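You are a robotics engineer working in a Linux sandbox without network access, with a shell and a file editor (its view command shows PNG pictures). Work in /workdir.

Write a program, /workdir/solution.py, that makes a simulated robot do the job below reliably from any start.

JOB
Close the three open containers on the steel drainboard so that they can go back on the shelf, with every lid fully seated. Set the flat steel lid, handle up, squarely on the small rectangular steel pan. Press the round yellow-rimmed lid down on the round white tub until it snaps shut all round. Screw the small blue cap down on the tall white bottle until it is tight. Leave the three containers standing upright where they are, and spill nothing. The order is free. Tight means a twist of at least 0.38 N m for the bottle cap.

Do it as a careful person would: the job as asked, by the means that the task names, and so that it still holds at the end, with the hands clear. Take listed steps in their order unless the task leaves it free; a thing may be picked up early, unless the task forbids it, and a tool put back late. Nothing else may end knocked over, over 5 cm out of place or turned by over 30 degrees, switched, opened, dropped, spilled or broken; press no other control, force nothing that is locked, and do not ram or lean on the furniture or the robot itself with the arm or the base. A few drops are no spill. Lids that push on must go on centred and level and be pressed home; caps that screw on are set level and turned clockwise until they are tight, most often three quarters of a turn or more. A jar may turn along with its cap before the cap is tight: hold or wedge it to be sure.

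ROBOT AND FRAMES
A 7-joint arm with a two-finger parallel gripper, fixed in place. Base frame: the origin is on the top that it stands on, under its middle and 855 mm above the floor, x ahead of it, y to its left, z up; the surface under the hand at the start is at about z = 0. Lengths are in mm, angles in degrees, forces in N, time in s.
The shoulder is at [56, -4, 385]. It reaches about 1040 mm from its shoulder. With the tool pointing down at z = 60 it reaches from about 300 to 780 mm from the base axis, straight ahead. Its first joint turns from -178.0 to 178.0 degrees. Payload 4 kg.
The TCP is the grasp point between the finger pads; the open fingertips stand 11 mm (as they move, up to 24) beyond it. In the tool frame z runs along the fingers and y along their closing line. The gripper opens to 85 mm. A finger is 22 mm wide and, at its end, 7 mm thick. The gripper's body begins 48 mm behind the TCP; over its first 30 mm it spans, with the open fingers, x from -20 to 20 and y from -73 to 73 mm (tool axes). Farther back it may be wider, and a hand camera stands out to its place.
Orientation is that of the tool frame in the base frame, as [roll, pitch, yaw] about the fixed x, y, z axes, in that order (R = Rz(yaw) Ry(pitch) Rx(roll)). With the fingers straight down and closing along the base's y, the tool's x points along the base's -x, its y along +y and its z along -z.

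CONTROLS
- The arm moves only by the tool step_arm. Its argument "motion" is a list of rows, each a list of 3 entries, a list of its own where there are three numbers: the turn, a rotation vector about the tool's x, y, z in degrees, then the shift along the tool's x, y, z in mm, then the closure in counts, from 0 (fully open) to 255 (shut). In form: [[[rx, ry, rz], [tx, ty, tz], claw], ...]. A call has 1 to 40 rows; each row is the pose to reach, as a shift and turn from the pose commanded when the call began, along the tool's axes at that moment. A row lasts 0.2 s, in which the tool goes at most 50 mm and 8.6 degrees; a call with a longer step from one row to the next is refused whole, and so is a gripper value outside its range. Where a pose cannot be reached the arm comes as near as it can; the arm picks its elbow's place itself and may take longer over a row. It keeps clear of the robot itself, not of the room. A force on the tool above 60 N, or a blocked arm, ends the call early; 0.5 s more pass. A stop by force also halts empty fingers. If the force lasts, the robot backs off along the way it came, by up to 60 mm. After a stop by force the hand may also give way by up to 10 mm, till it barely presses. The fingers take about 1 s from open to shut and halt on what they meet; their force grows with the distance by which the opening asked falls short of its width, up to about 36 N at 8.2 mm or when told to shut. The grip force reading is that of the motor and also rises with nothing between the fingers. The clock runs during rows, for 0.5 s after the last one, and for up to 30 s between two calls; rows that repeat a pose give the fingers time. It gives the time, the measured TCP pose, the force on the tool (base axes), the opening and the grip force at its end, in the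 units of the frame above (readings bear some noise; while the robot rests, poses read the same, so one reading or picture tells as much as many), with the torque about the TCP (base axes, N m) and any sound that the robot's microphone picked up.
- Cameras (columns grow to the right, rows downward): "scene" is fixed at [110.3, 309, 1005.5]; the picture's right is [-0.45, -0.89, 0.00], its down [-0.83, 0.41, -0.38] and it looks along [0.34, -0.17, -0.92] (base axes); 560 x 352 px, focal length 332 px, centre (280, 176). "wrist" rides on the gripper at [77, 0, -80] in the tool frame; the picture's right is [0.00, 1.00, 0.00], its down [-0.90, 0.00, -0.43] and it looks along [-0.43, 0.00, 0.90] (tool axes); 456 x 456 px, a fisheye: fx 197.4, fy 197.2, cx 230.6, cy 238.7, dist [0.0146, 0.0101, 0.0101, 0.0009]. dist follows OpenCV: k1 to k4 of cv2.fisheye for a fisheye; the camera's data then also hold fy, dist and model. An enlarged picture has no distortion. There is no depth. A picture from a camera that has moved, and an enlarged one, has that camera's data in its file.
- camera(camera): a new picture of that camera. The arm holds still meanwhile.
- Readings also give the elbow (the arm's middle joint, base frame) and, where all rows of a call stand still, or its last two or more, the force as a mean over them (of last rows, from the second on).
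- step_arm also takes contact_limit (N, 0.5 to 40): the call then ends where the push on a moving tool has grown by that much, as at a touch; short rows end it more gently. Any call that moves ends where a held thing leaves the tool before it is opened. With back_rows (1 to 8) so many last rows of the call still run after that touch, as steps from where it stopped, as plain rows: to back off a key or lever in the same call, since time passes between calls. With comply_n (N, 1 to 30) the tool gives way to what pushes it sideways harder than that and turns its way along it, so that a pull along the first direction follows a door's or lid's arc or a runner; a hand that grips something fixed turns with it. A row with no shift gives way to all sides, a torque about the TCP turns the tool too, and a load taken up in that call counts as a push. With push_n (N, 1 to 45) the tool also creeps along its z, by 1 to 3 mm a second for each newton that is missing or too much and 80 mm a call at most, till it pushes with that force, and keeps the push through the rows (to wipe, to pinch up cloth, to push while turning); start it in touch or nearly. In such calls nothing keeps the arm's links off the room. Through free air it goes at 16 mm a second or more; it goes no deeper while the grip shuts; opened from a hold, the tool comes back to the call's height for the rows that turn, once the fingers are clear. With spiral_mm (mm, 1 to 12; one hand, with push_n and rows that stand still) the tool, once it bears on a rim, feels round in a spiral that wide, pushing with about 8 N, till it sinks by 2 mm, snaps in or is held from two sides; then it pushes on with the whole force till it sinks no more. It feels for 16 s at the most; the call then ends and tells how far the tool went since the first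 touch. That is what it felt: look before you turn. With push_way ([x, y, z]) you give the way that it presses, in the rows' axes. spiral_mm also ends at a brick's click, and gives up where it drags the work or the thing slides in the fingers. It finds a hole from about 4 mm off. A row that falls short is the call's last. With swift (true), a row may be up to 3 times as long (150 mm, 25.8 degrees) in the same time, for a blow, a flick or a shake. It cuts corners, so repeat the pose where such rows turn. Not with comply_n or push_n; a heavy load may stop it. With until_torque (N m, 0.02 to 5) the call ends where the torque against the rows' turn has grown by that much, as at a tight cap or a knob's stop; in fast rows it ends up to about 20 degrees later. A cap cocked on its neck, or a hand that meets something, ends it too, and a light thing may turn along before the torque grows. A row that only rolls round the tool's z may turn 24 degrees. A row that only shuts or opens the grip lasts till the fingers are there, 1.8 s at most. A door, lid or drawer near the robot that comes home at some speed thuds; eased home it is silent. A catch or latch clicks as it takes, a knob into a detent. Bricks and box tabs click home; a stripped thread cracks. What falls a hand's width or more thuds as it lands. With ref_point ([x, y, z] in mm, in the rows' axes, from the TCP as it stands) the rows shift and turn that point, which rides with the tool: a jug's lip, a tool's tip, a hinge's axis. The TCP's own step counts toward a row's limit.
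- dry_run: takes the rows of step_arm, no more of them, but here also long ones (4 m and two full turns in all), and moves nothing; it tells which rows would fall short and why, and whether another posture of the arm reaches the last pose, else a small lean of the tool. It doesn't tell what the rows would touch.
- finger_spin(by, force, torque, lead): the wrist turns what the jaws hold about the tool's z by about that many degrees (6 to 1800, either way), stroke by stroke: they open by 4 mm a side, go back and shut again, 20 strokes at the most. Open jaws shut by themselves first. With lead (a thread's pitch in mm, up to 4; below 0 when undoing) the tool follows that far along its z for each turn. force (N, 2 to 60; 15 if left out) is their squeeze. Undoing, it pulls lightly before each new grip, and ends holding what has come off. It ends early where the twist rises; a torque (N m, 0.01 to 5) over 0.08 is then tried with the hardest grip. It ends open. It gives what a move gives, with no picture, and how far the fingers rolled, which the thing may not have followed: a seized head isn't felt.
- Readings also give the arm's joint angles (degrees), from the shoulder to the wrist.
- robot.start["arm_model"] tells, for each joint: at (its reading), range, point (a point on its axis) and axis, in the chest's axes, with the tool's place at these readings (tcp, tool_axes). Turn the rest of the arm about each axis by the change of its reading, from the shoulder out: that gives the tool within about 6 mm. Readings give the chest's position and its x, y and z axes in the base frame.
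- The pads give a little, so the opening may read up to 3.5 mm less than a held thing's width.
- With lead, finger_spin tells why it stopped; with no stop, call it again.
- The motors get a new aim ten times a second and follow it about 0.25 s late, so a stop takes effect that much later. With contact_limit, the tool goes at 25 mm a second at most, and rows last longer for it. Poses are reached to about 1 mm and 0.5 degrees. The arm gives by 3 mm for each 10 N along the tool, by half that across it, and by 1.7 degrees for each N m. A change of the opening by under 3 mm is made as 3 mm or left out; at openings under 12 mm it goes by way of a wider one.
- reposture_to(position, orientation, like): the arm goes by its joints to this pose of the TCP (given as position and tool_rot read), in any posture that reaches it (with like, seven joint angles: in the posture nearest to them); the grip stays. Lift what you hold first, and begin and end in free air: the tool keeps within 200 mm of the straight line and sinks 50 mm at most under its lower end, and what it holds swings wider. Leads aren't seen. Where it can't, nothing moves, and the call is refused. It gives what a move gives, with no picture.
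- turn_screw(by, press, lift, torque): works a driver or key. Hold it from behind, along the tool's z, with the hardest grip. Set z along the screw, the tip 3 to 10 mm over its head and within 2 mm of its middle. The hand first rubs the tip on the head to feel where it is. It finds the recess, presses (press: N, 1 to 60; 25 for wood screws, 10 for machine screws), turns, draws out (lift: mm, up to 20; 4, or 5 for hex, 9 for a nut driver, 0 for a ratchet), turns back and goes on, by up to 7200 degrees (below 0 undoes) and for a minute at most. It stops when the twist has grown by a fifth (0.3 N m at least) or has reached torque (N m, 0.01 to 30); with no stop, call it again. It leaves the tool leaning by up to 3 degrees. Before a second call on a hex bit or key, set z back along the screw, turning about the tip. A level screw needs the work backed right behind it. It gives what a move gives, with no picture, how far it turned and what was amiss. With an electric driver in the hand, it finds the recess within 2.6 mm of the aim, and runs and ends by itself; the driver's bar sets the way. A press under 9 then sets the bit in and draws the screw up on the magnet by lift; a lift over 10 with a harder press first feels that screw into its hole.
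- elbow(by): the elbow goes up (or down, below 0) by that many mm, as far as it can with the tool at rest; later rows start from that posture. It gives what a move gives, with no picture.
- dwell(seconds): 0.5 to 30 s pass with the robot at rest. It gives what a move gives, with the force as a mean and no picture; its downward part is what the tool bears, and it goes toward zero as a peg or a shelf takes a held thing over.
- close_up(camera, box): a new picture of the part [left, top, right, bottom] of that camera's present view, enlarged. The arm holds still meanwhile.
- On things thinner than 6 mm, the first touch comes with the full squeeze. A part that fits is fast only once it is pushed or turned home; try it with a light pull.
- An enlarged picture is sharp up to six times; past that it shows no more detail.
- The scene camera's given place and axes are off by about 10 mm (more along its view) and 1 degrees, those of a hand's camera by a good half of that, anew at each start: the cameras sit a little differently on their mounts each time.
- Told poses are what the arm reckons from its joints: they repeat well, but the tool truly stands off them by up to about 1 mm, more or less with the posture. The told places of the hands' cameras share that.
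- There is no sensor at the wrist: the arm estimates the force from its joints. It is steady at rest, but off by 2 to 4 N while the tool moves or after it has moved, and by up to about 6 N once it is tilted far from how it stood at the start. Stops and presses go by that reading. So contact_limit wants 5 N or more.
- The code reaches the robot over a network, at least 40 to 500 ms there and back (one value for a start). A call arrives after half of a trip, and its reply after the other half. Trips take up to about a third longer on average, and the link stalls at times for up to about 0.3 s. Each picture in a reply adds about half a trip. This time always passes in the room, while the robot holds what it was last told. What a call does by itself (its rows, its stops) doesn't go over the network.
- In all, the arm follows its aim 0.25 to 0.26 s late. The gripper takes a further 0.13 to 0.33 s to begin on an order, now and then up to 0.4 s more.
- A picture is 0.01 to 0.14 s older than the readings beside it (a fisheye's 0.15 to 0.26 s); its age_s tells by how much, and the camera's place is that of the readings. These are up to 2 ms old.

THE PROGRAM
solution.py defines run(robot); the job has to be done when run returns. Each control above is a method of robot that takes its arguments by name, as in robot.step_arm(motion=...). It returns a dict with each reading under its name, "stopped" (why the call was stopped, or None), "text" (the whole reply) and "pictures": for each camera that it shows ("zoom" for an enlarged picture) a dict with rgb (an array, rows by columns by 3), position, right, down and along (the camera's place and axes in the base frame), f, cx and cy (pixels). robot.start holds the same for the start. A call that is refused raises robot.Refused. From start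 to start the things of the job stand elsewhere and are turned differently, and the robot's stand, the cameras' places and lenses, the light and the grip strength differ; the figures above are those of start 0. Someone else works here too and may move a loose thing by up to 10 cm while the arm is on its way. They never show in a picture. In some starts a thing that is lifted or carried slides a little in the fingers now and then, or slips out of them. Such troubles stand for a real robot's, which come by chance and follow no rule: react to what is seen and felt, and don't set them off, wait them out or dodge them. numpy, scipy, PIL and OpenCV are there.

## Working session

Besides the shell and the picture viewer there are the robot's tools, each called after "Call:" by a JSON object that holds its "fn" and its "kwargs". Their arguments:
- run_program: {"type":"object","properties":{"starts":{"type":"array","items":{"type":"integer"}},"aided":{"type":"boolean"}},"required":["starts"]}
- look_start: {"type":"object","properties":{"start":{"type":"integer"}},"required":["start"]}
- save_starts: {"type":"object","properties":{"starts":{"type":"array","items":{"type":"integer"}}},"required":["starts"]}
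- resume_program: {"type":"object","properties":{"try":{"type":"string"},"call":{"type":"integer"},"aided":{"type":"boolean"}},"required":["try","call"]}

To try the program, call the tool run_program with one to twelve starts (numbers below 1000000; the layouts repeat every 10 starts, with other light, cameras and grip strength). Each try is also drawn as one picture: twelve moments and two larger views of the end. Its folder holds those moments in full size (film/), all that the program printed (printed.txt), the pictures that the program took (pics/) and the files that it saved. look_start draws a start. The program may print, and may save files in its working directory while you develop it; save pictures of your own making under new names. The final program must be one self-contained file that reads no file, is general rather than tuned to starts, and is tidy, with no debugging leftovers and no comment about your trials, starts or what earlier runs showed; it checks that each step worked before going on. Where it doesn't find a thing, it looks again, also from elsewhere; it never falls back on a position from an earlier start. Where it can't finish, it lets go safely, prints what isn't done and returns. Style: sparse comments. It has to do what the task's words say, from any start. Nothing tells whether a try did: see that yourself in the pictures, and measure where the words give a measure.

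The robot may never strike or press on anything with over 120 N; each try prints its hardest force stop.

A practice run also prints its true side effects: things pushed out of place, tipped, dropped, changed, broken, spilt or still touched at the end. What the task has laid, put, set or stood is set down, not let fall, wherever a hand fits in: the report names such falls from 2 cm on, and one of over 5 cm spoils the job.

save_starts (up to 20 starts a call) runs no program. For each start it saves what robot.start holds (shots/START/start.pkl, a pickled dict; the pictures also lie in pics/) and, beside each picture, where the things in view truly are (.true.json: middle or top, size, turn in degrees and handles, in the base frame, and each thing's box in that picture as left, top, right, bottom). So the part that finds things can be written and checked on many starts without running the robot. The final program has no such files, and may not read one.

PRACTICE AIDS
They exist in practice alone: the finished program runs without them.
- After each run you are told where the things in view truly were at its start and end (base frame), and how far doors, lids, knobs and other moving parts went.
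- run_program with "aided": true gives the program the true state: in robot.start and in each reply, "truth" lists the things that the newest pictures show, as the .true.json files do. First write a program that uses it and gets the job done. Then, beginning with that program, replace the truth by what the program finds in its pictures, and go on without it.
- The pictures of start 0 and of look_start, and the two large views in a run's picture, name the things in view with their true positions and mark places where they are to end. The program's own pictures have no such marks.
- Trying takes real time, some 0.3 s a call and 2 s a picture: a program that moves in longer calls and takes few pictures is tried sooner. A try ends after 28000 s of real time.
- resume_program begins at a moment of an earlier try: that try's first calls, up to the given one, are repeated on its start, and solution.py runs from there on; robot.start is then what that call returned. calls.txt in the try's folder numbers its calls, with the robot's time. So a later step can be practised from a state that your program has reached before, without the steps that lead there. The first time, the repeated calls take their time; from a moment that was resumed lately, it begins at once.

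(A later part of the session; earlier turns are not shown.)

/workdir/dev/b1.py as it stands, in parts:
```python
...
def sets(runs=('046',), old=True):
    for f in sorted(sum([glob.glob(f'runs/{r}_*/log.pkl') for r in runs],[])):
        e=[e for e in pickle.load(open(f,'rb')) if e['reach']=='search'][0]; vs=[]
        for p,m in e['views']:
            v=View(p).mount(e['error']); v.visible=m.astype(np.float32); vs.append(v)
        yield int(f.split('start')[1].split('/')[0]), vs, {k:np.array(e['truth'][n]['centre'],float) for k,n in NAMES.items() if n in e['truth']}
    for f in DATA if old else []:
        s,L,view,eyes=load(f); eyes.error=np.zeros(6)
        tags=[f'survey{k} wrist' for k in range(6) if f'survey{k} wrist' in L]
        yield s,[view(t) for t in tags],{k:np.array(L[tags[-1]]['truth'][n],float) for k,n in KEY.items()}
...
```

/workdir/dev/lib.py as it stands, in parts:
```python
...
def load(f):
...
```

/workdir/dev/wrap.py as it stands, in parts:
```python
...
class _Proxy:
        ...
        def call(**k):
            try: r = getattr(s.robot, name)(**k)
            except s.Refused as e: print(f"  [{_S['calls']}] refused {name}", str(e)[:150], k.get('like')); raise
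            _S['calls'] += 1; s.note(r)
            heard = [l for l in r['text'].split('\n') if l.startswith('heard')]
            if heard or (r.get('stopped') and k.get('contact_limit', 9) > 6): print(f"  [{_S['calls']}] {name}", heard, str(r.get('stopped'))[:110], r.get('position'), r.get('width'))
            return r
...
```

Call:
{"fn": "run_program", "kwargs": {"starts": [41,45,49,20,23,24,26,32,37,38,1021,30], "aided": true}}

```text
start 41: the program ran to its end; ended at 993 s after 594 calls; force stops 0; side effects: none; picture: runs/047_start41/film.png
truly, at the start (base frame, mm): steel pan lid middle [184.0, 315.0, 18.0], turned -96.0 degrees; sixth size steel pan middle [520.0, 347.0, 33.0], turned 23.0 degrees; soda crystals tub middle [597.0, 137.0, 54.0], turned 22.0 degrees; pot detergent bottle middle [346.0, 81.0, 119.0], turned -157.0 degrees; bottle cap middle [280.0, 180.0, 9.0], turned -90.0 degrees
truly, at the end (base frame, mm): steel pan lid middle [521.0, 348.0, 83.0], turned 24.0 degrees; sixth size steel pan middle [520.0, 347.0, 33.0], turned 23.0 degrees; soda crystals tub middle [580.0, 134.0, 54.0], turned 26.0 degrees; pot detergent bottle middle [343.0, 84.0, 119.0], turned -176.0 degrees; bottle cap middle [343.0, 84.0, 232.0], turned -42.0 degrees; lid middle [579.0, 134.0, 107.0], turned -82.0 degrees
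truly, parts that move: left swing spout turns from -70 (shut) to 70 (open) degrees: -38 at the start, -38 to -38 on the way, -38 at the end; left mixer hot tap turns from 0 (shut) to 120 (open) degrees: 0 at the start, 0 to 0 on the way, 0 at the end
the yellow lid stays between the fingers | All three containers are closed. | calls 594 time 993.0 cpu 87

start 45: the program ran to its end; ended at 876 s after 476 calls; force stops 0; side effects: none; picture: runs/047_start45/film.png
truly, at the start (base frame, mm): steel pan lid middle [205.0, 372.0, 18.0], turned 6.0 degrees; sixth size steel pan middle [433.0, 446.0, 33.0], turned 170.0 degrees; soda crystals tub middle [551.0, 271.0, 54.0], turned -6.0 degrees; pot detergent bottle middle [569.0, 41.0, 119.0], turned 168.0 degrees
truly, at the end (base frame, mm): steel pan lid middle [432.0, 446.0, 83.0], turned 170.0 degrees; sixth size steel pan middle [433.0, 446.0, 33.0], turned 170.0 degrees; pot detergent bottle middle [570.0, 40.0, 119.0], turned 156.0 degrees; bottle cap middle [570.0, 40.0, 232.0], turned -83.0 degrees; lid middle [532.0, 277.0, 107.0], turned -142.0 degrees; left mixer hot tap middle [635.0, -280.0, 158.0], turned to 0.0 degrees (shut 0.0, open 120.0); left swing spout middle [573.0, -332.0, 201.0], turned to -38.0 degrees (shut -70.0, open 70.0)
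truly, parts that move: left swing spout turns from -70 (shut) to 70 (open) degrees: -38 at the start, -38 to -38 on the way, -38 at the end; left mixer hot tap turns from 0 (shut) to 120 (open) degrees: 0 at the start, 0 to 0 on the way, 0 at the end
no free way for the arm | All three containers are closed. | calls 476 time 875.1 cpu 69

start 49: the program ran to its end; ended at 734 s after 413 calls; force stops 0; side effects: none; picture: runs/047_start49/film.png
truly, at the start (base frame, mm): steel pan lid middle [385.0, 153.0, 18.0], turned 69.0 degrees; sixth size steel pan middle [559.0, -30.0, 33.0], turned 20.0 degrees; soda crystals tub middle [383.0, -192.0, 54.0], turned 167.0 degrees; pot detergent bottle middle [291.0, -390.0, 119.0], turned -92.0 degrees; left swing spout middle [100.0, -640.0, 201.0], turned to -38.0 degrees (shut -70.0, open 70.0); left mixer hot tap middle [180.0, -647.0, 158.0], turned to 0.0 degrees (shut 0.0, open 120.0); lid middle [224.0, -271.0, 5.0], turned -135.0 degrees
truly, at the end (base frame, mm): steel pan lid middle [559.0, -30.0, 83.0], turned -161.0 degrees; sixth size steel pan middle [559.0, -30.0, 33.0], turned 20.0 degrees; soda crystals tub middle [383.0, -191.0, 54.0], turned 168.0 degrees; pot detergent bottle middle [289.0, -393.0, 119.0], turned -101.0 degrees; bottle cap middle [289.0, -393.0, 232.0], turned -123.0 degrees; lid middle [383.0, -191.0, 106.0], turned 123.0 degrees; left mixer hot tap middle [180.0, -647.0, 158.0], turned to 0.0 degrees (shut 0.0, open 120.0); left swing spout middle [100.0, -640.0, 201.0], turned to -38.0 degrees (shut -70.0, open 70.0)
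truly, parts that move: left swing spout turns from -70 (shut) to 70 (open) degrees: -38 at the start, -38 to -38 on the way, -38 at the end; left mixer hot tap turns from 0 (shut) to 120 (open) degrees: 0 at the start, 0 to 0 on the way, 0 at the end; left mixer cold tap turns from 0 (shut) to 120 (open) degrees: 0 at the start, 0 to 0 on the way, 0 at the end
All three containers are closed. | calls 413 time 733.7 cpu 53

start 20: the program ran to its end; ended at 720 s after 445 calls; force stops 0; side effects: none; picture: runs/047_start20/film.png
truly, at the start (base frame, mm): steel pan lid middle [305.0, 373.0, 18.0], turned -171.0 degrees; sixth size steel pan middle [574.0, 312.0, 33.0], turned -85.0 degrees; soda crystals tub middle [386.0, 177.0, 54.0], turned 112.0 degrees; pot detergent bottle middle [591.0, 80.0, 119.0], turned -173.0 degrees
truly, at the end (base frame, mm): steel pan lid middle [575.0, 312.0, 83.0], turned -86.0 degrees; sixth size steel pan middle [574.0, 312.0, 33.0], turned -85.0 degrees; soda crystals tub middle [387.0, 175.0, 54.0], turned 113.0 degrees; pot detergent bottle middle [593.0, 79.0, 119.0], turned 178.0 degrees; bottle cap middle [593.0, 79.0, 232.0], turned -79.0 degrees; lid middle [386.0, 175.0, 107.0], turned -62.0 degrees; left mixer hot tap middle [635.0, -280.0, 158.0], turned to 0.0 degrees (shut 0.0, open 120.0); left swing spout middle [573.0, -332.0, 201.0], turned to -38.0 degrees (shut -70.0, open 70.0)
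truly, parts that move: left swing spout turns from -70 (shut) to 70 (open) degrees: -38 at the start, -38 to -38 on the way, -38 at the end; left mixer hot tap turns from 0 (shut) to 120 (open) degrees: 0 at the start, 0 to 0 on the way, 0 at the end; left mixer cold tap turns from 0 (shut) to 120 (open) degrees: 0 at the start, 0 to 0 on the way, 0 at the end
the steel lid is no longer in its place | All three containers are closed. | calls 445 time 719.8 cpu 57

start 23: the program ran to its end; ended at 735 s after 397 calls; force stops 0; side effects: none; picture: runs/047_start23/film.png
truly, at the start (base frame, mm): steel pan lid middle [197.0, 435.0, 18.0], turned -126.0 degrees; sixth size steel pan middle [535.0, 425.0, 33.0], turned 176.0 degrees; soda crystals tub middle [428.0, 129.0, 54.0], turned 135.0 degrees; pot detergent bottle middle [558.0, -62.0, 119.0], turned -177.0 degrees
truly, at the end (base frame, mm): steel pan lid middle [536.0, 426.0, 83.0], turned 175.0 degrees; sixth size steel pan middle [535.0, 425.0, 33.0], turned 176.0 degrees; soda crystals tub middle [426.0, 131.0, 54.0], turned 136.0 degrees; pot detergent bottle middle [559.0, -58.0, 119.0], turned 173.0 degrees; bottle cap middle [559.0, -58.0, 232.0], turned -103.0 degrees; lid middle [426.0, 131.0, 106.0], turned 166.0 degrees; left mixer hot tap middle [635.0, -280.0, 158.0], turned to 0.0 degrees (shut 0.0, open 120.0); left swing spout middle [573.0, -332.0, 201.0], turned to -38.0 degrees (shut -70.0, open 70.0)
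truly, parts that move: left swing spout turns from -70 (shut) to 70 (open) degrees: -38 at the start, -38 to -38 on the way, -38 at the end; left mixer hot tap turns from 0 (shut) to 120 (open) degrees: 0 at the start, 0 to 0 on the way, 0 at the end; left mixer cold tap turns from 0 (shut) to 120 (open) degrees: 0 at the start, 0 to 0 on the way, 0 at the end
All three containers are closed. | calls 397 time 734.4 cpu 53

start 24: the program ran to its end; ended at 768 s after 392 calls; force stops 0; side effects: none; picture: runs/047_start24/film.png
truly, at the start (base frame, mm): steel pan lid middle [180.0, 363.0, 18.0], turned 3.0 degrees; sixth size steel pan middle [450.0, 437.0, 33.0], turned -117.0 degrees; soda crystals tub middle [418.0, 172.0, 54.0], turned -2.0 degrees; pot detergent bottle middle [550.0, 43.0, 119.0], turned -61.0 degrees; left swing spout middle [573.0, -332.0, 201.0], turned to -38.0 degrees (shut -70.0, open 70.0); left mixer hot tap middle [635.0, -280.0, 158.0], turned to 0.0 degrees (shut 0.0, open 120.0); lid middle [400.0, 9.0, 5.0], turned -90.0 degrees
truly, at the end (base frame, mm): steel pan lid middle [452.0, 438.0, 83.0], turned -117.0 degrees; sixth size steel pan middle [450.0, 437.0, 33.0], turned -117.0 degrees; soda crystals tub middle [418.0, 172.0, 54.0], turned -2.0 degrees; pot detergent bottle middle [550.0, 38.0, 119.0], turned -76.0 degrees; bottle cap middle [550.0, 38.0, 232.0], turned -6.0 degrees; lid middle [418.0, 172.0, 106.0], turned -73.0 degrees; left mixer hot tap middle [635.0, -280.0, 158.0], turned to 0.0 degrees (shut 0.0, open 120.0); left swing spout middle [573.0, -332.0, 201.0], turned to -38.0 degrees (shut -70.0, open 70.0)
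truly, parts that move: left swing spout turns from -70 (shut) to 70 (open) degrees: -38 at the start, -38 to -38 on the way, -38 at the end; left mixer hot tap turns from 0 (shut) to 120 (open) degrees: 0 at the start, 0 to 0 on the way, 0 at the end; left mixer cold tap turns from 0 (shut) to 120 (open) degrees: 0 at the start, 0 to 0 on the way, 0 at the end
All three containers are closed. | calls 392 time 767.6 cpu 52

start 26: the program ran to its end; ended at 948 s after 446 calls; force stops 0; side effects: none; picture: runs/047_start26/film.png
truly, at the start (base frame, mm): steel pan lid middle [121.0, 349.0, 18.0], turned 54.0 degrees; sixth size steel pan middle [543.0, 432.0, 33.0], turned -29.0 degrees; soda crystals tub middle [394.0, 219.0, 54.0], turned -178.0 degrees; pot detergent bottle middle [544.0, 170.0, 119.0], turned 141.0 degrees
truly, at the end (base frame, mm): steel pan lid middle [544.0, 432.0, 83.0], turned 151.0 degrees; sixth size steel pan middle [543.0, 432.0, 33.0], turned -29.0 degrees; soda crystals tub middle [395.0, 217.0, 54.0], turned -177.0 degrees; pot detergent bottle middle [541.0, 172.0, 119.0], turned 124.0 degrees; bottle cap middle [541.0, 172.0, 232.0], turned -56.0 degrees; lid middle [395.0, 217.0, 106.0], turned -57.0 degrees
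truly, parts that move: left swing spout turns from -70 (shut) to 70 (open) degrees: -38 at the start, -38 to -38 on the way, -38 at the end; left mixer hot tap turns from 0 (shut) to 120 (open) degrees: 0 at the start, 0 to 0 on the way, 0 at the end
All three containers are closed. | calls 446 time 947.3 cpu 66

start 32: the program ran to its end; ended at 1679 s after 1020 calls; force stops 0; side effects: detergent bottle/cap tipped; picture: runs/047_start32/film.png
truly, at the start (base frame, mm): steel pan lid middle [244.0, 455.0, 18.0], turned -101.0 degrees; sixth size steel pan middle [564.0, 412.0, 33.0], turned 114.0 degrees; soda crystals tub middle [445.0, 181.0, 54.0], turned 57.0 degrees; pot detergent bottle middle [581.0, 68.0, 119.0], turned -91.0 degrees
truly, at the end (base frame, mm): steel pan lid middle [566.0, 411.0, 83.0], turned -67.0 degrees; sixth size steel pan middle [564.0, 412.0, 33.0], turned 114.0 degrees; soda crystals tub middle [445.0, 178.0, 54.0], turned 58.0 degrees; pot detergent bottle middle [581.0, 68.0, 119.0], turned -91.0 degrees; lid middle [445.0, 178.0, 106.0], turned -74.0 degrees; bottle cap middle [476.0, 23.0, 9.0], turned -32.0 degrees; left mixer hot tap middle [635.0, -280.0, 158.0], turned to 0.0 degrees (shut 0.0, open 120.0); left swing spout middle [573.0, -332.0, 201.0], turned to -38.0 degrees (shut -70.0, open 70.0)
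truly, parts that move: left swing spout turns from -70 (shut) to 70 (open) degrees: -38 at the start, -38 to -38 on the way, -38 at the end; left mixer hot tap turns from 0 (shut) to 120 (open) degrees: 0 at the start, 0 to 0 on the way, 0 at the end
the blue cap is not where it was seen | the bottle is not where it was seen | the blue cap does not go onto the neck | the blue cap does not go onto the neck | the blue cap does not go onto the neck | the blue cap does not go onto the neck | Not closed: the bottle. | calls 1020 time 1679.2 cpu 166

start 37: the program ran to its end; ended at 2974 s after 2055 calls; force stops 0; side effects: none; picture: runs/047_start37/film.png
truly, at the start (base frame, mm): steel pan lid middle [197.0, 383.0, 18.0], turned 98.0 degrees; sixth size steel pan middle [499.0, 377.0, 33.0], turned -83.0 degrees; soda crystals tub middle [519.0, 202.0, 54.0], turned 87.0 degrees; pot detergent bottle middle [543.0, 38.0, 119.0], turned 51.0 degrees; left swing spout middle [523.0, -332.0, 201.0], turned to -38.0 degrees (shut -70.0, open 70.0); lid middle [393.0, -20.0, 5.0], turned -90.0 degrees; left mixer hot tap middle [585.0, -280.0, 158.0], turned to 0.0 degrees (shut 0.0, open 120.0)
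truly, at the end (base frame, mm): steel pan lid middle [197.0, 383.0, 18.0], turned 98.0 degrees; sixth size steel pan middle [499.0, 377.0, 33.0], turned -83.0 degrees; soda crystals tub middle [519.0, 202.0, 54.0], turned 87.0 degrees; pot detergent bottle middle [543.0, 38.0, 119.0], turned 51.0 degrees; bottle cap middle [230.0, 230.0, 9.0], turned -90.0 degrees; lid middle [393.0, -20.0, 5.0], turned -90.0 degrees
truly, parts that move: left swing spout turns from -70 (shut) to 70 (open) degrees: -38 at the start, -38 to -38 on the way, -38 at the end; left mixer hot tap turns from 0 (shut) to 120 (open) degrees: 0 at the start, 0 to 0 on the way, 0 at the end; left mixer cold tap turns from 0 (shut) to 120 (open) degrees: 0 at the start, 0 to 0 on the way, 0 at the end
the bottle is not where it was seen | the bottle is not where it was seen | the bottle is not where it was seen | the bottle is not where it was seen | the bottle is not where it was seen | the bottle is not to be found | Not closed: the tub, the pan, the bottle. | calls 2055 time 2973.3 cpu 434

start 38: the program ran to its end; ended at 784 s after 438 calls; force stops 0; side effects: none; picture: runs/047_start38/film.png
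truly, at the start (base frame, mm): steel pan lid middle [391.0, 233.0, 18.0], turned 10.0 degrees; sixth size steel pan middle [633.0, -90.0, 33.0], turned 130.0 degrees; soda crystals tub middle [457.0, -180.0, 54.0], turned -111.0 degrees; pot detergent bottle middle [374.0, -366.0, 119.0], turned 30.0 degrees; bottle cap middle [325.0, 0.0, 9.0], turned -135.0 degrees
truly, at the end (base frame, mm): steel pan lid middle [633.0, -89.0, 83.0], turned 130.0 degrees; sixth size steel pan middle [633.0, -90.0, 33.0], turned 130.0 degrees; soda crystals tub middle [457.0, -178.0, 54.0], turned -111.0 degrees; pot detergent bottle middle [374.0, -365.0, 119.0], turned 15.0 degrees; bottle cap middle [374.0, -365.0, 232.0], turned -86.0 degrees; lid middle [457.0, -178.0, 106.0], turned 137.0 degrees; left mixer hot tap middle [216.0, -612.0, 158.0], turned to 0.0 degrees (shut 0.0, open 120.0); left swing spout middle [136.0, -605.0, 201.0], turned to -38.0 degrees (shut -70.0, open 70.0)
truly, parts that move: left swing spout turns from -70 (shut) to 70 (open) degrees: -38 at the start, -38 to -38 on the way, -38 at the end; left mixer hot tap turns from 0 (shut) to 120 (open) degrees: 0 at the start, 0 to 0 on the way, 0 at the end; left mixer cold tap turns from 0 (shut) to 120 (open) degrees: 0 at the start, 0 to 0 on the way, 0 at the end
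All three containers are closed. | calls 437 time 783.3 cpu 61

start 1021: the program ran to its end; ended at 698 s after 427 calls; force stops 0; side effects: none; picture: runs/047_start1021/film.png
truly, at the start (base frame, mm): steel pan lid middle [184.0, 315.0, 18.0], turned -96.0 degrees; sixth size steel pan middle [520.0, 347.0, 33.0], turned 23.0 degrees; soda crystals tub middle [597.0, 137.0, 54.0], turned 22.0 degrees; pot detergent bottle middle [346.0, 81.0, 119.0], turned -157.0 degrees; bottle cap middle [280.0, 180.0, 9.0], turned -90.0 degrees
truly, at the end (base frame, mm): steel pan lid middle [519.0, 346.0, 83.0], turned 23.0 degrees; sixth size steel pan middle [520.0, 347.0, 33.0], turned 23.0 degrees; soda crystals tub middle [586.0, 140.0, 54.0], turned 23.0 degrees; pot detergent bottle middle [343.0, 84.0, 119.0], turned -174.0 degrees; bottle cap middle [343.0, 84.0, 232.0], turned -41.0 degrees; lid middle [586.0, 140.0, 106.0], turned -89.0 degrees
truly, parts that move: left swing spout turns from -70 (shut) to 70 (open) degrees: -38 at the start, -38 to -38 on the way, -38 at the end; left mixer hot tap turns from 0 (shut) to 120 (open) degrees: 0 at the start, 0 to 0 on the way, 0 at the end
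All three containers are closed. | calls 426 time 698.3 cpu 55

start 30: the program ran to its end; ended at 745 s after 415 calls; force stops 0; side effects: none; picture: runs/047_start30/film.png
truly, at the start (base frame, mm): steel pan lid middle [305.0, 373.0, 18.0], turned -171.0 degrees; sixth size steel pan middle [574.0, 312.0, 33.0], turned -85.0 degrees; soda crystals tub middle [386.0, 177.0, 54.0], turned 112.0 degrees; pot detergent bottle middle [591.0, 80.0, 119.0], turned -173.0 degrees; bottle cap middle [280.0, 230.0, 9.0], turned -90.0 degrees
truly, at the end (base frame, mm): steel pan lid middle [575.0, 311.0, 83.0], turned -85.0 degrees; sixth size steel pan middle [574.0, 312.0, 33.0], turned -85.0 degrees; soda crystals tub middle [387.0, 176.0, 54.0], turned 113.0 degrees; pot detergent bottle middle [590.0, 81.0, 119.0], turned 171.0 degrees; bottle cap middle [590.0, 81.0, 232.0], turned -56.0 degrees; lid middle [386.0, 175.0, 107.0], turned -63.0 degrees; left mixer hot tap middle [635.0, -280.0, 158.0], turned to 0.0 degrees (shut 0.0, open 120.0); left swing spout middle [573.0, -332.0, 201.0], turned to -38.0 degrees (shut -70.0, open 70.0)
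truly, parts that move: left swing spout turns from -70 (shut) to 70 (open) degrees: -38 at the start, -38 to -38 on the way, -38 at the end; left mixer hot tap turns from 0 (shut) to 120 (open) degrees: 0 at the start, 0 to 0 on the way, 0 at the end
All three containers are closed. | calls 415 time 744.5 cpu 51
```

```bash
cd /workdir && head -60 runs/047_start37/trace.txt | cut -c1-190; echo ......; grep -n -A70 'take_cap' runs/047_start32/trace.txt | cut -c1-190 | head -90
```

```text
[0] t0 take_stock
[0] t0 survey
  search {'yellow lid': (24, None), 'blue cap': (8, None), 'tub': (8, None), 'pan': (3, None), 'steel lid': (14, None), 'bottle': (8, None)} [ 611.6 -159.7    1.5]
  [55] t104 sight bottle r30 FAIL sc 0.32 sh 0.20 err [-5.7 -0.2 -0. ] z 119.0 tilt 0 cam 298
  [56] t104 sight bottle r115 FAIL sc 0.45 sh 0.25 err [-3.7 -2.3  0. ] z 119.0 tilt 0 cam 298
  [61] t114 sight bottle r30 FAIL sc 0.32 sh 0.20 err [-0.7 -4.7 -0. ] z 119.0 tilt 0 cam 298
  [62] t114 sight bottle r115 FAIL sc 0.48 sh 0.21 err [-3.3 -5.5 -0. ] z 119.0 tilt 0 cam 298
Trouble: the bottle is not where it was seen
  search {'bottle': (8, None)} [ 611.6 -159.7    1.5]
  [66] t119 sight bottle r30 FAIL sc 0.32 sh 0.21 err [-0.8 -4.7 -0. ] z 119.0 tilt 0 cam 298
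  [67] t119 sight bottle r115 FAIL sc 0.47 sh 0.20 err [-3.2 -5.6 -0. ] z 119.0 tilt 0 cam 298
  [74] t129 sight bottle r30 FAIL sc 0.31 sh 0.20 err [-5.6 -0.1 -0. ] z 119.0 tilt 0 cam 299
  [75] t129 sight bottle r115 FAIL sc 0.44 sh 0.24 err [-3.6 -2.1 -0. ] z 119.0 tilt 0 cam 299
Trouble: the bottle is not where it was seen
  search {'bottle': (8, None)} [ 611.6 -159.7    1.5]
  [79] t134 sight bottle r30 FAIL sc 0.31 sh 0.20 err [-5.6 -0.1 -0. ] z 119.0 tilt 0 cam 298
  [80] t134 sight bottle r115 FAIL sc 0.44 sh 0.24 err [-3.6 -2.2 -0. ] z 119.0 tilt 0 cam 298
  [85] t142 sight bottle r30 FAIL sc 0.33 sh 0.38 err [-4.5 -7.  -0. ] z 119.0 tilt 0 cam 298
  [86] t142 sight bottle r115 FAIL sc 0.48 sh 0.26 err [ 0.1 -5.6 -0. ] z 119.0 tilt 0 cam 298
Trouble: the bottle is not where it was seen
  search {'bottle': (46, None)} [ 611.6 -159.7    1.5]
  [91] t149 sight bottle r30 FAIL sc 0.16 sh 0.24 err [-46.2  25.1  -0. ] z 119.0 tilt 0 cam 298
  [92] t149 sight bottle r115 FAIL sc 0.38 sh 0.28 err [ 9.4 -8.7 -0. ] z 119.0 tilt 0 cam 298
  [97] t157 sight bottle r30 FAIL sc 0.12 sh 0.17 err [-51.   26.8  -0. ] z 119.0 tilt 0 cam 298
  [98] t157 sight bottle r115 ok sc 0.40 sh 0.40 err [ 1.8 -5.3 -0. ] z 119.0 tilt 0 cam 298
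  [103] t163 sight bottle r30 FAIL sc 0.31 sh 0.21 err [-7.3 -3.8 -0. ] z 119.0 tilt 0 cam 298
  [104] t163 sight bottle r115 FAIL sc 0.42 sh 0.25 err [-6.1 -4.8 -0. ] z 119.0 tilt 0 cam 298
Trouble: the bottle is not where it was seen
  search {'bottle': (46, None)} [ 611.6 -159.7    1.5]
  [109] t169 sight bottle r30 FAIL sc 0.13 sh 0.15 err [-50.9  26.3  -0. ] z 119.0 tilt 0 cam 297
  [110] t169 sight bottle r115 ok sc 0.40 sh 0.38 err [ 1.7 -5.2 -0. ] z 119.0 tilt 0 cam 297
  [115] t174 sight bottle r30 FAIL sc 0.31 sh 0.22 err [-7.5 -3.5 -0. ] z 119.0 tilt 0 cam 298
  [116] t174 sight bottle r115 FAIL sc 0.42 sh 0.25 err [-6.  -4.9 -0. ] z 119.0 tilt 0 cam 298
  [121] t183 sight bottle r30 FAIL sc 0.33 sh 0.21 err [-0.6 -4.8 -0. ] z 119.0 tilt 0 cam 298
  [122] t183 sight bottle r115 FAIL sc 0.44 sh 0.23 err [ 0.6 -4.6 -0. ] z 119.0 tilt 0 cam 298
Trouble: the bottle is not where it was seen
Trouble: the bottle is not to be found
[122] t183 take_stock
[122] t183 survey
  search {'yellow lid': (28, None), 'blue cap': (7, None), 'tub': (7, None), 'pan': (6, None), 'steel lid': (13, None), 'bottle': (46, None)} [ 611.6 -164.7    0.5]
  [164] t257 sight bottle r30 FAIL sc 0.12 sh 0.20 err [-51.7  28.2  -0. ] z 119.0 tilt 0 cam 298
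  [165] t257 sight bottle r115 ok sc 0.41 sh 0.36 err [ 0.6 -2.7 -0. ] z 119.0 tilt 0 cam 298
  [170] t264 sight bottle r30 FAIL sc 0.31 sh 0.21 err [-7.3 -4.2 -0. ] z 119.0 tilt 0 cam 298
  [171] t264 sight bottle r115 FAIL sc 0.44 sh 0.24 err [-4.5 -5.6 -0. ] z 119.0 tilt 0 cam 298
  [176] t272 sight bottle r30 FAIL sc 0.34 sh 0.21 err [-0.2 -5.5 -0. ] z 119.0 tilt 0 cam 298
  [177] t272 sight bottle r115 FAIL sc 0.45 sh 0.21 err [-2.1 -5.1 -0. ] z 119.0 tilt 0 cam 298
Trouble: the bottle is not where it was seen
  search {'bottle': (46, None)} [ 611.6 -164.7    0.5]
  [180] t276 sight bottle r30 FAIL sc 0.14 sh 0.20 err [-43.8  28.   -0. ] z 119.0 tilt 0 cam 298
  [181] t276 sight bottle r115 FAIL sc 0.37 sh 0.25 err [10.6 -8.8 -0. ] z 119.0 tilt 0 cam 298
  [187] t286 sight bottle r30 FAIL sc 0.10 sh 0.12 err [-53.9  -1.9  -0. ] z 119.0 tilt 0 cam 298
  [188] t286 sight bottle r115 FAIL sc 0.35 sh 0.26 err [15.7 -3.3 -0. ] z 119.0 tilt 0 cam 298
Trouble: the bottle is not where it was seen
  search {'bottle': (45, None)} [ 611.6 -164.7    0.5]
  [191] t291 sight bottle r30 FAIL sc 0.15 sh 0.33 err [ 8.6  2.4 -0. ] z 119.0 tilt 0 cam 298
  [192] t291 sight bottle r115 ok sc 0.31 sh 0.34 err [-1.4  2.3 -0. ] z 119.0 tilt 0 cam 298
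  [196] t295 sight bottle r30 FAIL sc 0.35 sh 0.23 err [ 1.2 -0.5 -0. ] z 119.0 tilt 0 cam 298
  [197] t295 sight bottle r115 FAIL sc 0.51 sh 0.27 err [ 4.5 -0.6 -0. ] z 119.0 tilt 0 cam 298
  [202] t304 sight bottle r30 FAIL sc 0.34 sh 0.21 err [-0.1 -6.5 -0. ] z 119.0 tilt 0 cam 298
  [203] t304 sight bottle r115 FAIL sc 0.47 sh 0.21 err [-2.1 -5.3 -0. ] z 119.0 tilt 0 cam 298
......
48:[314] t542 take_cap
49-  [322] t558 sight blue cap r30 ok sc 0.61 sh 1.00 err [-0.3  0.1 -0. ] z 9.0 tilt 0 cam 128
50-  [326] t565 sight blue cap r12 ok sc 0.56 sh 0.68 err [ 0.4  0.  -0. ] z 9.0 tilt 0 cam 55
51-[335] t578 set_cap
52-  [341] t588 sight bottle r30 ok sc 0.57 sh 0.87 err [ 0.   0.6 -0. ] z 119.0 tilt 0 cam 298
53-  [345] in hand blue cap: shift [ -4.1  -0.6 -12. ] tilt 0 true 0 err [-4.2  0.2  5.8] w 44.0
54-set True [1.  0.3 6.2]
55-  [356] t611 sight bottle r30 ok sc 0.57 sh 0.95 err [-0.   0.6  0. ] z 119.0 tilt 0 cam 299
56-  [360] in hand blue cap: shift [ -5.5  -0.7 -12. ] tilt 0 true 0 err [-5.6 -0.9  8.5] w 44.0
57-set True [1.5 0.5 3.9]
58-  [365] step_arm ['heard: thud'] None [576.5, 66.3, 242.6] 59.6
59-  == set_cap: turned 0 cap [475.0, 23.0, 9.0] tilt 180 bottle [581.0, 68.0] yaw -91.0
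60-[367] t628 run_cap_down
61-  [377] t644 sight blue cap r30 FAIL sc 0.30 sh 0.40 err [115.8  45.6   0. ] z 9.0 tilt 180 cam 353
62-  [378] t644 sight blue cap r115 ok sc 0.32 sh 0.38 err [158.9   1.4   0. ] z 9.0 tilt 180 cam 353
63-  [383] t653 sight blue cap r30 FAIL sc 0.16 sh 0.36 err [134.8  23.6   0. ] z 9.0 tilt 180 cam 352
64-  [384] t653 sight blue cap r115 FAIL sc 0.26 sh 0.20 err [94.9 54.7  0. ] z 9.0 tilt 180 cam 352
65-  [392] t670 sight blue cap r30 FAIL sc 0.18 sh 0.31 err [190.9 -21.6   0. ] z 9.0 tilt 180 cam 353
66-  [393] t670 sight blue cap r115 ok sc 0.26 sh 0.28 err [176.7 -19.6   0. ] z 9.0 tilt 180 cam 353
67-  [403] t691 sight blue cap r30 FAIL sc 0.11 sh 0.18 err [185.9 -35.    0. ] z 9.0 tilt 180 cam 353
68-  [404] t691 sight blue cap r115 ok sc 0.33 sh 0.34 err [101.5  51.4   0. ] z 9.0 tilt 180 cam 353
69-  [410] t701 sight blue cap r30 FAIL sc 0.29 sh 0.42 err [115.1  48.3   0. ] z 9.0 tilt 180 cam 352
70-  [411] t701 sight blue cap r115 ok sc 0.32 sh 0.40 err [156.9   5.1   0. ] z 9.0 tilt 180 cam 352
71-  [417] t712 sight blue cap r30 FAIL sc 0.17 sh 0.25 err [189.3 -17.6   0. ] z 9.0 tilt 180 cam 352
72-  [418] t712 sight blue cap r115 FAIL sc 0.25 sh 0.23 err [177.  -19.9   0. ] z 9.0 tilt 180 cam 352
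73-Trouble: the blue cap is not where it was seen
74-[418] t712 take_stock
75-[418] t712 survey
76-  search {'blue cap': (2, None)} [ 652.  -143.     0.5]
77-  [457] t778 sight bottle r30 FAIL sc 0.18 sh 0.25 err [ 27.3 -10.3   0. ] z 119.0 tilt 0 cam 298
78-  [458] t778 sight bottle r115 FAIL sc 0.25 sh 0.37 err [26.4 -1.6  0. ] z 119.0 tilt 0 cam 298
79-  [463] t787 sight bottle r30 FAIL sc 0.15 sh 0.25 err [23.7 -9.8 -0. ] z 119.0 tilt 0 cam 298
80-  [464] t787 sight bottle r115 FAIL sc 0.23 sh 0.24 err [-18.2 -42.4  -0. ] z 119.0 tilt 0 cam 298
81-Trouble: the bottle is not where it was seen
82-  search {'bottle': (3, None)} [ 652.  -143.     0.5]
83-  [468] t793 sight bottle r30 ok sc 0.57 sh 0.95 err [ 0.1  1.1 -0. ] z 119.0 tilt 0 cam 298
84-  [472] t798 sight yellow lid r30 ok sc 0.60 sh 1.00 err [0.  1.2 0. ] z 106.0 tilt 0 cam 251
85-  [476] t803 sight steel lid r30 ok sc 0.34 sh 0.68 err [-0.3  0.5  0.5] z 83.0 tilt 0 cam 229
86-  [482] t812 sight blue cap r30 ok sc 0.61 sh 1.00 err [0.8 1.3 0. ] z 9.0 tilt 180 cam 188
87-  [487] t818 sight bottle r30 ok sc 0.58 sh 0.95 err [ 0.1  1.  -0. ] z 119.0 tilt 0 cam 298
88:[487] t818 take_cap
89-  [497] t837 sight blue cap r30 ok sc 0.61 sh 1.00 err [0.3 0.8 0. ] z 9.0 tilt 180 cam 288
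90-  bottle strayed?
91-  [503] t844 sight bottle r30 ok sc 0.57 sh 0.94 err [-0.2  0.3  0. ] z 119.0 tilt 0 cam 298
92-  [506] t850 sight blue cap r30 ok sc 0.61 sh 1.00 err [0.3 1.  0. ] z 9.0 tilt 180 cam 288
93-  [512] t865 sight blue cap r12 ok sc 0.56 sh 0.74 err [1.2 1.4 0. ] z 9.0 tilt 180 cam 55
94-[518] t878 set_cap
95-  [523] t884 sight bottle r30 ok sc 0.57 sh 0.93 err [0.  0.5 0. ] z 119.0 tilt 0 cam 298
96-  [525] in hand blue cap: shift [ 0.  -0.4 -2.1] tilt 0 true 180 err [-0.7 -0.2 -1.8] w 44.8
97-set True [-0.1  0.4 14. ]
98-  [533] t897 sight bottle r30 ok sc 0.57 sh 0.93 err [-0.   0.6  0. ] z 119.0 tilt 0 cam 298
99-  [536] in hand blue cap: shift [-0.  -0.4 -2. ] tilt 1 true 179 err [-0.5 -0.4 -2.2] w 44.8
100-set True [ 0.6 -0.  14.1]
101-  [545] t912 sight bottle r30 ok sc 0.57 sh 0.94 err [0.3 0.5 0. ] z 119.0 tilt 0 cam 298
102-  [547] in hand blue cap: shift [-0.  -0.4 -2. ] tilt 0 true 180 err [-0.8 -0.  -1.7] w 44.8
103-set True [ 0.1 -0.8 13.7]
104-  [553] t923 sight bottle r30 ok sc 0.57 sh 0.93 err [0.1 0.7 0. ] z 119.0 tilt 0 cam 298
105-  [555] in hand blue cap: shift [-0.1 -0.4 -2. ] tilt 0 true 179 err [-1.5  0.6 -1.7] w 44.8
106-set True [ 0.7 -0.5 13.9]
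107-Trouble: the blue cap does not go onto the neck
108-[572] t962 take_stock
109-  [577] t968 sight bottle r30 ok sc 0.57 sh 0.93 err [ 0.1  0.4 -0. ] z 119.0 tilt 0 cam 298
110-  [580] t972 sight yellow lid r30 ok sc 0.59 sh 1.00 err [0.4 0.6 0. ] z 106.0 tilt 0 cam 251
111-  [585] t978 sight steel lid r30 ok sc 0.34 sh 0.67 err [0.3 0.5 0.3] z 83.0 tilt 0 cam 228
112-  [591] t988 sight blue cap r30 ok sc 0.61 sh 1.00 err [0.2 0.4 0. ] z 9.0 tilt 180 cam 188
113-  [598] t996 sight bottle r30 ok sc 0.58 sh 0.95 err [ 0.3  0.7 -0. ] z 119.0 tilt 0 cam 298
114:[598] t996 take_cap
115-  [604] t1010 sight blue cap r30 ok sc 0.61 sh 1.00 err [-0.1  0.1  0. ] z 9.0 tilt 180 cam 288
116-  bottle strayed?
117-  [608] t1014 sight bottle r30 ok sc 0.58 sh 0.93 err [0.1 0.4 0. ] z 119.0 tilt 0 cam 298
118-  [611] t1020 sight blue cap r30 ok sc 0.61 sh 1.00 err [-0.5  0.3  0. ] z 9.0 tilt 180 cam 288
119-  [616] t1034 sight blue cap r12 ok sc 0.56 sh 0.72 err [0.5 1.  0. ] z 9.0 tilt 180 cam 55
120-[621] t1046 set_cap
121-  [626] t1052 sight bottle r30 ok sc 0.57 sh 0.93 err [0.2 0.4 0. ] z 119.0 tilt 0 cam 298
122-  [629] in hand blue cap: shift [ 0.  -0.5 -2.1] tilt 0 true 180 err [-0.9  0.  -2.1] w 44.8
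123-set True [-0.4  0.1 14.1]
124-  [636] t1065 sight bottle r30 ok sc 0.57 sh 0.94 err [0.3 0.5 0. ] z 119.0 tilt 0 cam 298
125-  [638] in hand blue cap: shift [-0.1 -0.6 -2. ] tilt 1 true 179 err [-0.5 -0.4 -1.9] w 44.8
126-set True [-0.1 -0.6 14. ]
127-  [644] t1076 sight bottle r30 ok sc 0.57 sh 0.94 err [0.5 0.7 0. ] z 119.0 tilt 0 cam 298
128-  [646] in hand blue cap: shift [ 0.2 -0.5 -2.3] tilt 1 true 179 err [ 0.1 -0.5 -2. ] w 44.8
129-set True [ 0.6 -1.  14.1]
130-  [655] t1090 sight bottle r30 ok sc 0.57 sh 0.94 err [ 0.4  0.6 -0. ] z 119.0 tilt 0 cam 298
131-  [659] in hand blue cap: shift [ 0.1 -0.6 -2.2] tilt 1 true 180 err [ 0.1 -0.4 -2.3] w 44.8
132-set True [ 0.2 -0.4 14.1]
133-Trouble: the blue cap does not go onto the neck
134-[678] t1133 take_stock
135-  [682] t1138 sight bottle r30 ok sc 0.57 sh 0.94 err [ 0.1  0.5 -0. ] z 119.0 tilt 0 cam 298
136-  [685] t1141 sight yellow lid r30 ok sc 0.60 sh 1.00 err [0.4 0.6 0. ] z 106.0 tilt 0 cam 251
137-  [689] t1147 sight steel lid r30 ok sc 0.36 sh 0.63 err [0.4 0.5 0.3] z 83.0 tilt 0 cam 229
```

```bash
cd /workdir && cat > dev/pk.py <<'E'
# python dev/pk.py RUN_DIR out.png cols size call...
import sys,pickle,cv2,numpy as np
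L=pickle.load(open(sys.argv[1]+'/log.pkl','rb')); cols,size=int(sys.argv[3]),int(sys.argv[4]); ims=[]
for c in map(int,sys.argv[5:]):
    for e in L:
        if e.get('call')==c:
            im=cv2.resize(e['pic']['rgb'][...,::-1].copy(),(size,size),interpolation=cv2.INTER_AREA); cv2.putText(im,f"{c} {e['name']}",(4,14),0,0.45,(0,0,255),1); ims.append(im); break
while len(ims)%cols: ims.append(np.zeros((size,size,3),np.uint8))
cv2.imwrite(sys.argv[2],np.vstack([np.hstack(ims[i:i+cols]) for i in range(0,len(ims),cols)]))
E
python dev/pk.py runs/047_start32 /tmp/a.png 3 330 345 360 525 && python dev/pk.py runs/047_start37 /tmp/b.png 3 330 55 56 61 && python - <<'E'
import cv2,numpy as np
cv2.imwrite('/tmp/c.png',np.vstack([cv2.imread('/tmp/a.png'),cv2.imread('/tmp/b.png')]))
E
sed -n 326,366p runs/047_start32/calls.txt | cut -c1-200
```

```text
326 565.0 s close_up
327 567.1 s step_arm
328 568.1 s step_arm
329 569.2 s step_arm
330 571.2 s step_arm
331 573.3 s step_arm
332 574.3 s step_arm
333 575.4 s step_arm
334 577.2 s step_arm
335 578.2 s step_arm
336 581.4 s reposture_to
337 583.3 s reposture_to
338 585.0 s reposture_to
339 586.9 s reposture_to
340 588.0 s step_arm
341 588.1 s close_up
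342 589.8 s step_arm
343 590.8 s step_arm
344 591.9 s step_arm
345 592.0 s close_up
346 593.8 s step_arm
347 594.9 s step_arm
348 599.1 s step_arm
349 601.0 s step_arm
350 604.2 s reposture_to
351 606.4 s reposture_to
352 608.0 s reposture_to
353 609.0 s step_arm
354 610.1 s step_arm
355 611.1 s step_arm
356 611.2 s close_up
357 613.0 s step_arm
358 614.0 s step_arm
359 615.0 s step_arm
360 615.1 s close_up
361 617.0 s step_arm
362 618.0 s step_arm
363 619.0 s step_arm
364 623.8 s step_arm
365 625.6 s step_arm
366 627.5 s step_arm
```

View /tmp/c.png

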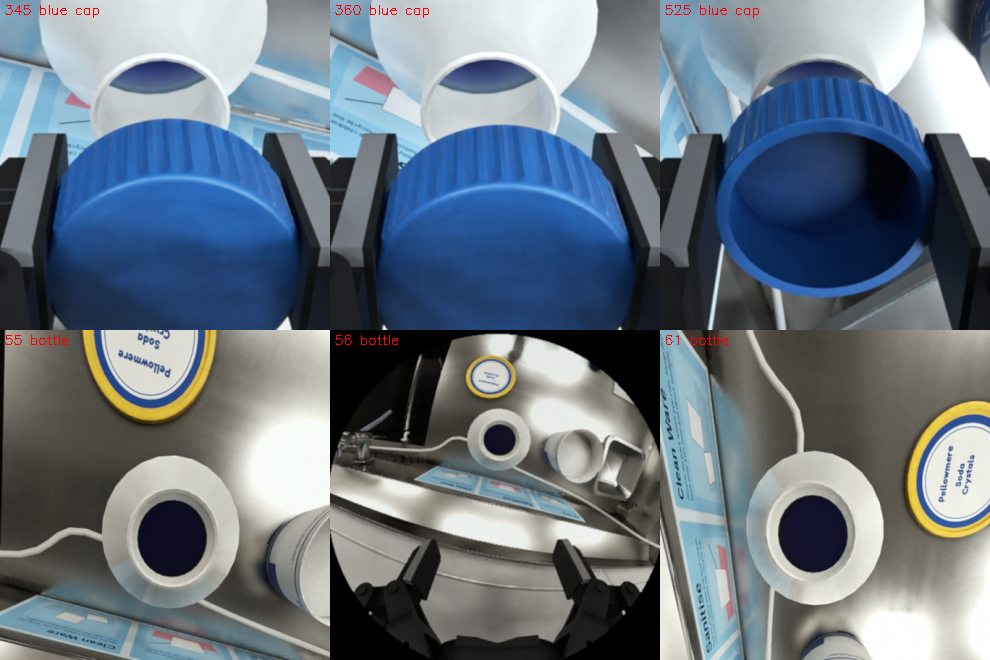

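```bash
cd /workdir && grep -h "in hand blue cap" runs/04*/trace.txt runs/03*/trace.txt | python -c "
import sys,re,numpy as np
n=0
for l in sys.stdin:
    m=re.findall(r'\[([-\d\. e]+)\]',l); s=np.array(m[1].split(),float); e=np.array(m[2].split(),float); n+=1
    if np.abs(s-e).max()>3 or np.abs(e).max()>3: print(l.strip()[:140])
print(n)"; echo; grep -l "slipped out" runs/*/trace.txt; grep -c thud runs/04[2-7]*/trace.txt | grep -v ':0'; grep -h "  cal " runs/04*/trace.txt | sort -u | awk '{print}' | head -50 | tr '\n' ' '
```

```text
[384] in hand blue cap: shift [ 0.4 -0.8 -5.2] tilt 0 true 0 err [ 0.8  0.1 -1.3] w 44.4
[324] in hand blue cap: shift [-0.3  0.1 -7.1] tilt 0 true 1 err [ 0.4 -0.3 -0.8] w 44.5
[345] in hand blue cap: shift [ -4.1  -0.6 -12. ] tilt 0 true 0 err [-4.2  0.2  5.8] w 44.0
[360] in hand blue cap: shift [ -5.5  -0.7 -12. ] tilt 0 true 0 err [-5.6 -0.9  8.5] w 44.0
[367] in hand blue cap: shift [-2.5 -1.  -0.5] tilt 20 true 2 err [ 0.6 -1.6  0.5] w 44.8
[350] in hand blue cap: shift [-0.4  0.5 -4.9] tilt 0 true 0 err [-0.8  0.2  0.1] w 44.5
[440] in hand blue cap: shift [ 2.1  0.9 -3.2] tilt 4 true 0 err [ 1.   0.2 -3.1] w 44.9
[453] in hand blue cap: shift [ 2.2  1.  -3.2] tilt 5 true 1 err [ 1.1  0.8 -3.1] w 44.9
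[466] in hand blue cap: shift [ 2.4  1.  -3.5] tilt 5 true 1 err [ 1.5  0.6 -3.3] w 44.9
[550] in hand blue cap: shift [ 3.2  1.  -4.3] tilt 7 true 0 err [ 2.3  0.5 -3.9] w 44.9
[564] in hand blue cap: shift [ 2.7  1.  -2.6] tilt 6 true 0 err [ 3.7  0.1 -2.4] w 44.9
[576] in hand blue cap: shift [ 2.7  1.  -3.8] tilt 5 true 0 err [ 2.2  0.2 -3.3] w 44.9
[587] in hand blue cap: shift [ 1.4  1.  -1.4] tilt 12 true 0 err [ 3.7  0.8 -1.1] w 44.9
[681] in hand blue cap: shift [ 2.1  1.  -3.4] tilt 6 true 0 err [ 1.   0.4 -3.4] w 44.9
[718] in hand blue cap: shift [ 2.   0.9 -3.3] tilt 5 true 1 err [ 1.3  0.4 -3.3] w 44.9
76

runs/042_start29/trace.txt
runs/042_start29/trace.txt:1
runs/042_start45/trace.txt:2
runs/047_start32/trace.txt:1
  cal [  0.6   2.2 -14.9  -0.7   0.3  -0. ]   cal [  5.8   4.3 -11.5  -0.4   0.1   0.1]   cal [ -7.7   1.9 -11.8   0.4  -0.2   0.2]   cal [ 0.2  7.8  3.3 -0.1 -0.3  0.2]   cal [ 0.6  6.   9.5 -0.1 -0.1  0.7]   cal [ 0.6 -5.1 -1.8  0.  -0.1 -0. ]   cal [ 0.7  2.3 -2.9  0.1  0.4 -0.3]   cal [ 1.4  8.9 11.2  0.4 -0.3  0.6]   cal [ 1.5  0.8 -9.4  0.1  1.1 -0.6]   cal [ 2.2  0.2 -0.3  0.2 -0.   0.5]   cal [ 2.5  1.6 -9.1  0.2  0.9 -0.6]   cal [ 2.7 -0.4 -0.2  0.1 -0.   0.4]   cal [ 2.8  1.3  3.6  0.1  0.4 -0. ]   cal [ 3.  -4.3  1.5  0.1  0.8 -0.4]   cal [ 3.2 -4.7  1.5 -0.   0.7 -0.3]   cal [ 3.6  1.6 -8.7  0.2  0.7 -0.6]   cal [ 3.7 -4.2  1.8  0.1  0.6 -0.3]   cal [ 4.7 -7.6 -4.6  0.3  0.2 -0.2]   cal [-0.1 -0.8  1.1  0.3  0.7  0.4]   cal [-0.8  4.8 -8.6  0.  -0.8  1. ]   cal [-10.2  -0.8 -11.2   0.7   0.4  -0.2]   cal [-2.1  1.8 10.   0.1 -0.   0.3]   cal [-2.2  6.4 -8.4  0.1  0.4  0.6]   cal [-4.2 -2.6 -9.1 -0.4  0.2 -0.6]   cal [-4.3 -0.8 -3.2 -0.2  0.2 -0.1]   cal [-4.4 -0.8 -3.  -0.2  0.2 -0.1]   cal [-5.2  4.2 -1.8 -0.1 -0.1 -0.2]   cal [0.5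 8.3 4.4 0.3 0.1 0.2]   cal [3.4 0.4 0.4 0.3 0.  0.1] # Notes (dev files in dev/; solution.py is built by cat)
```

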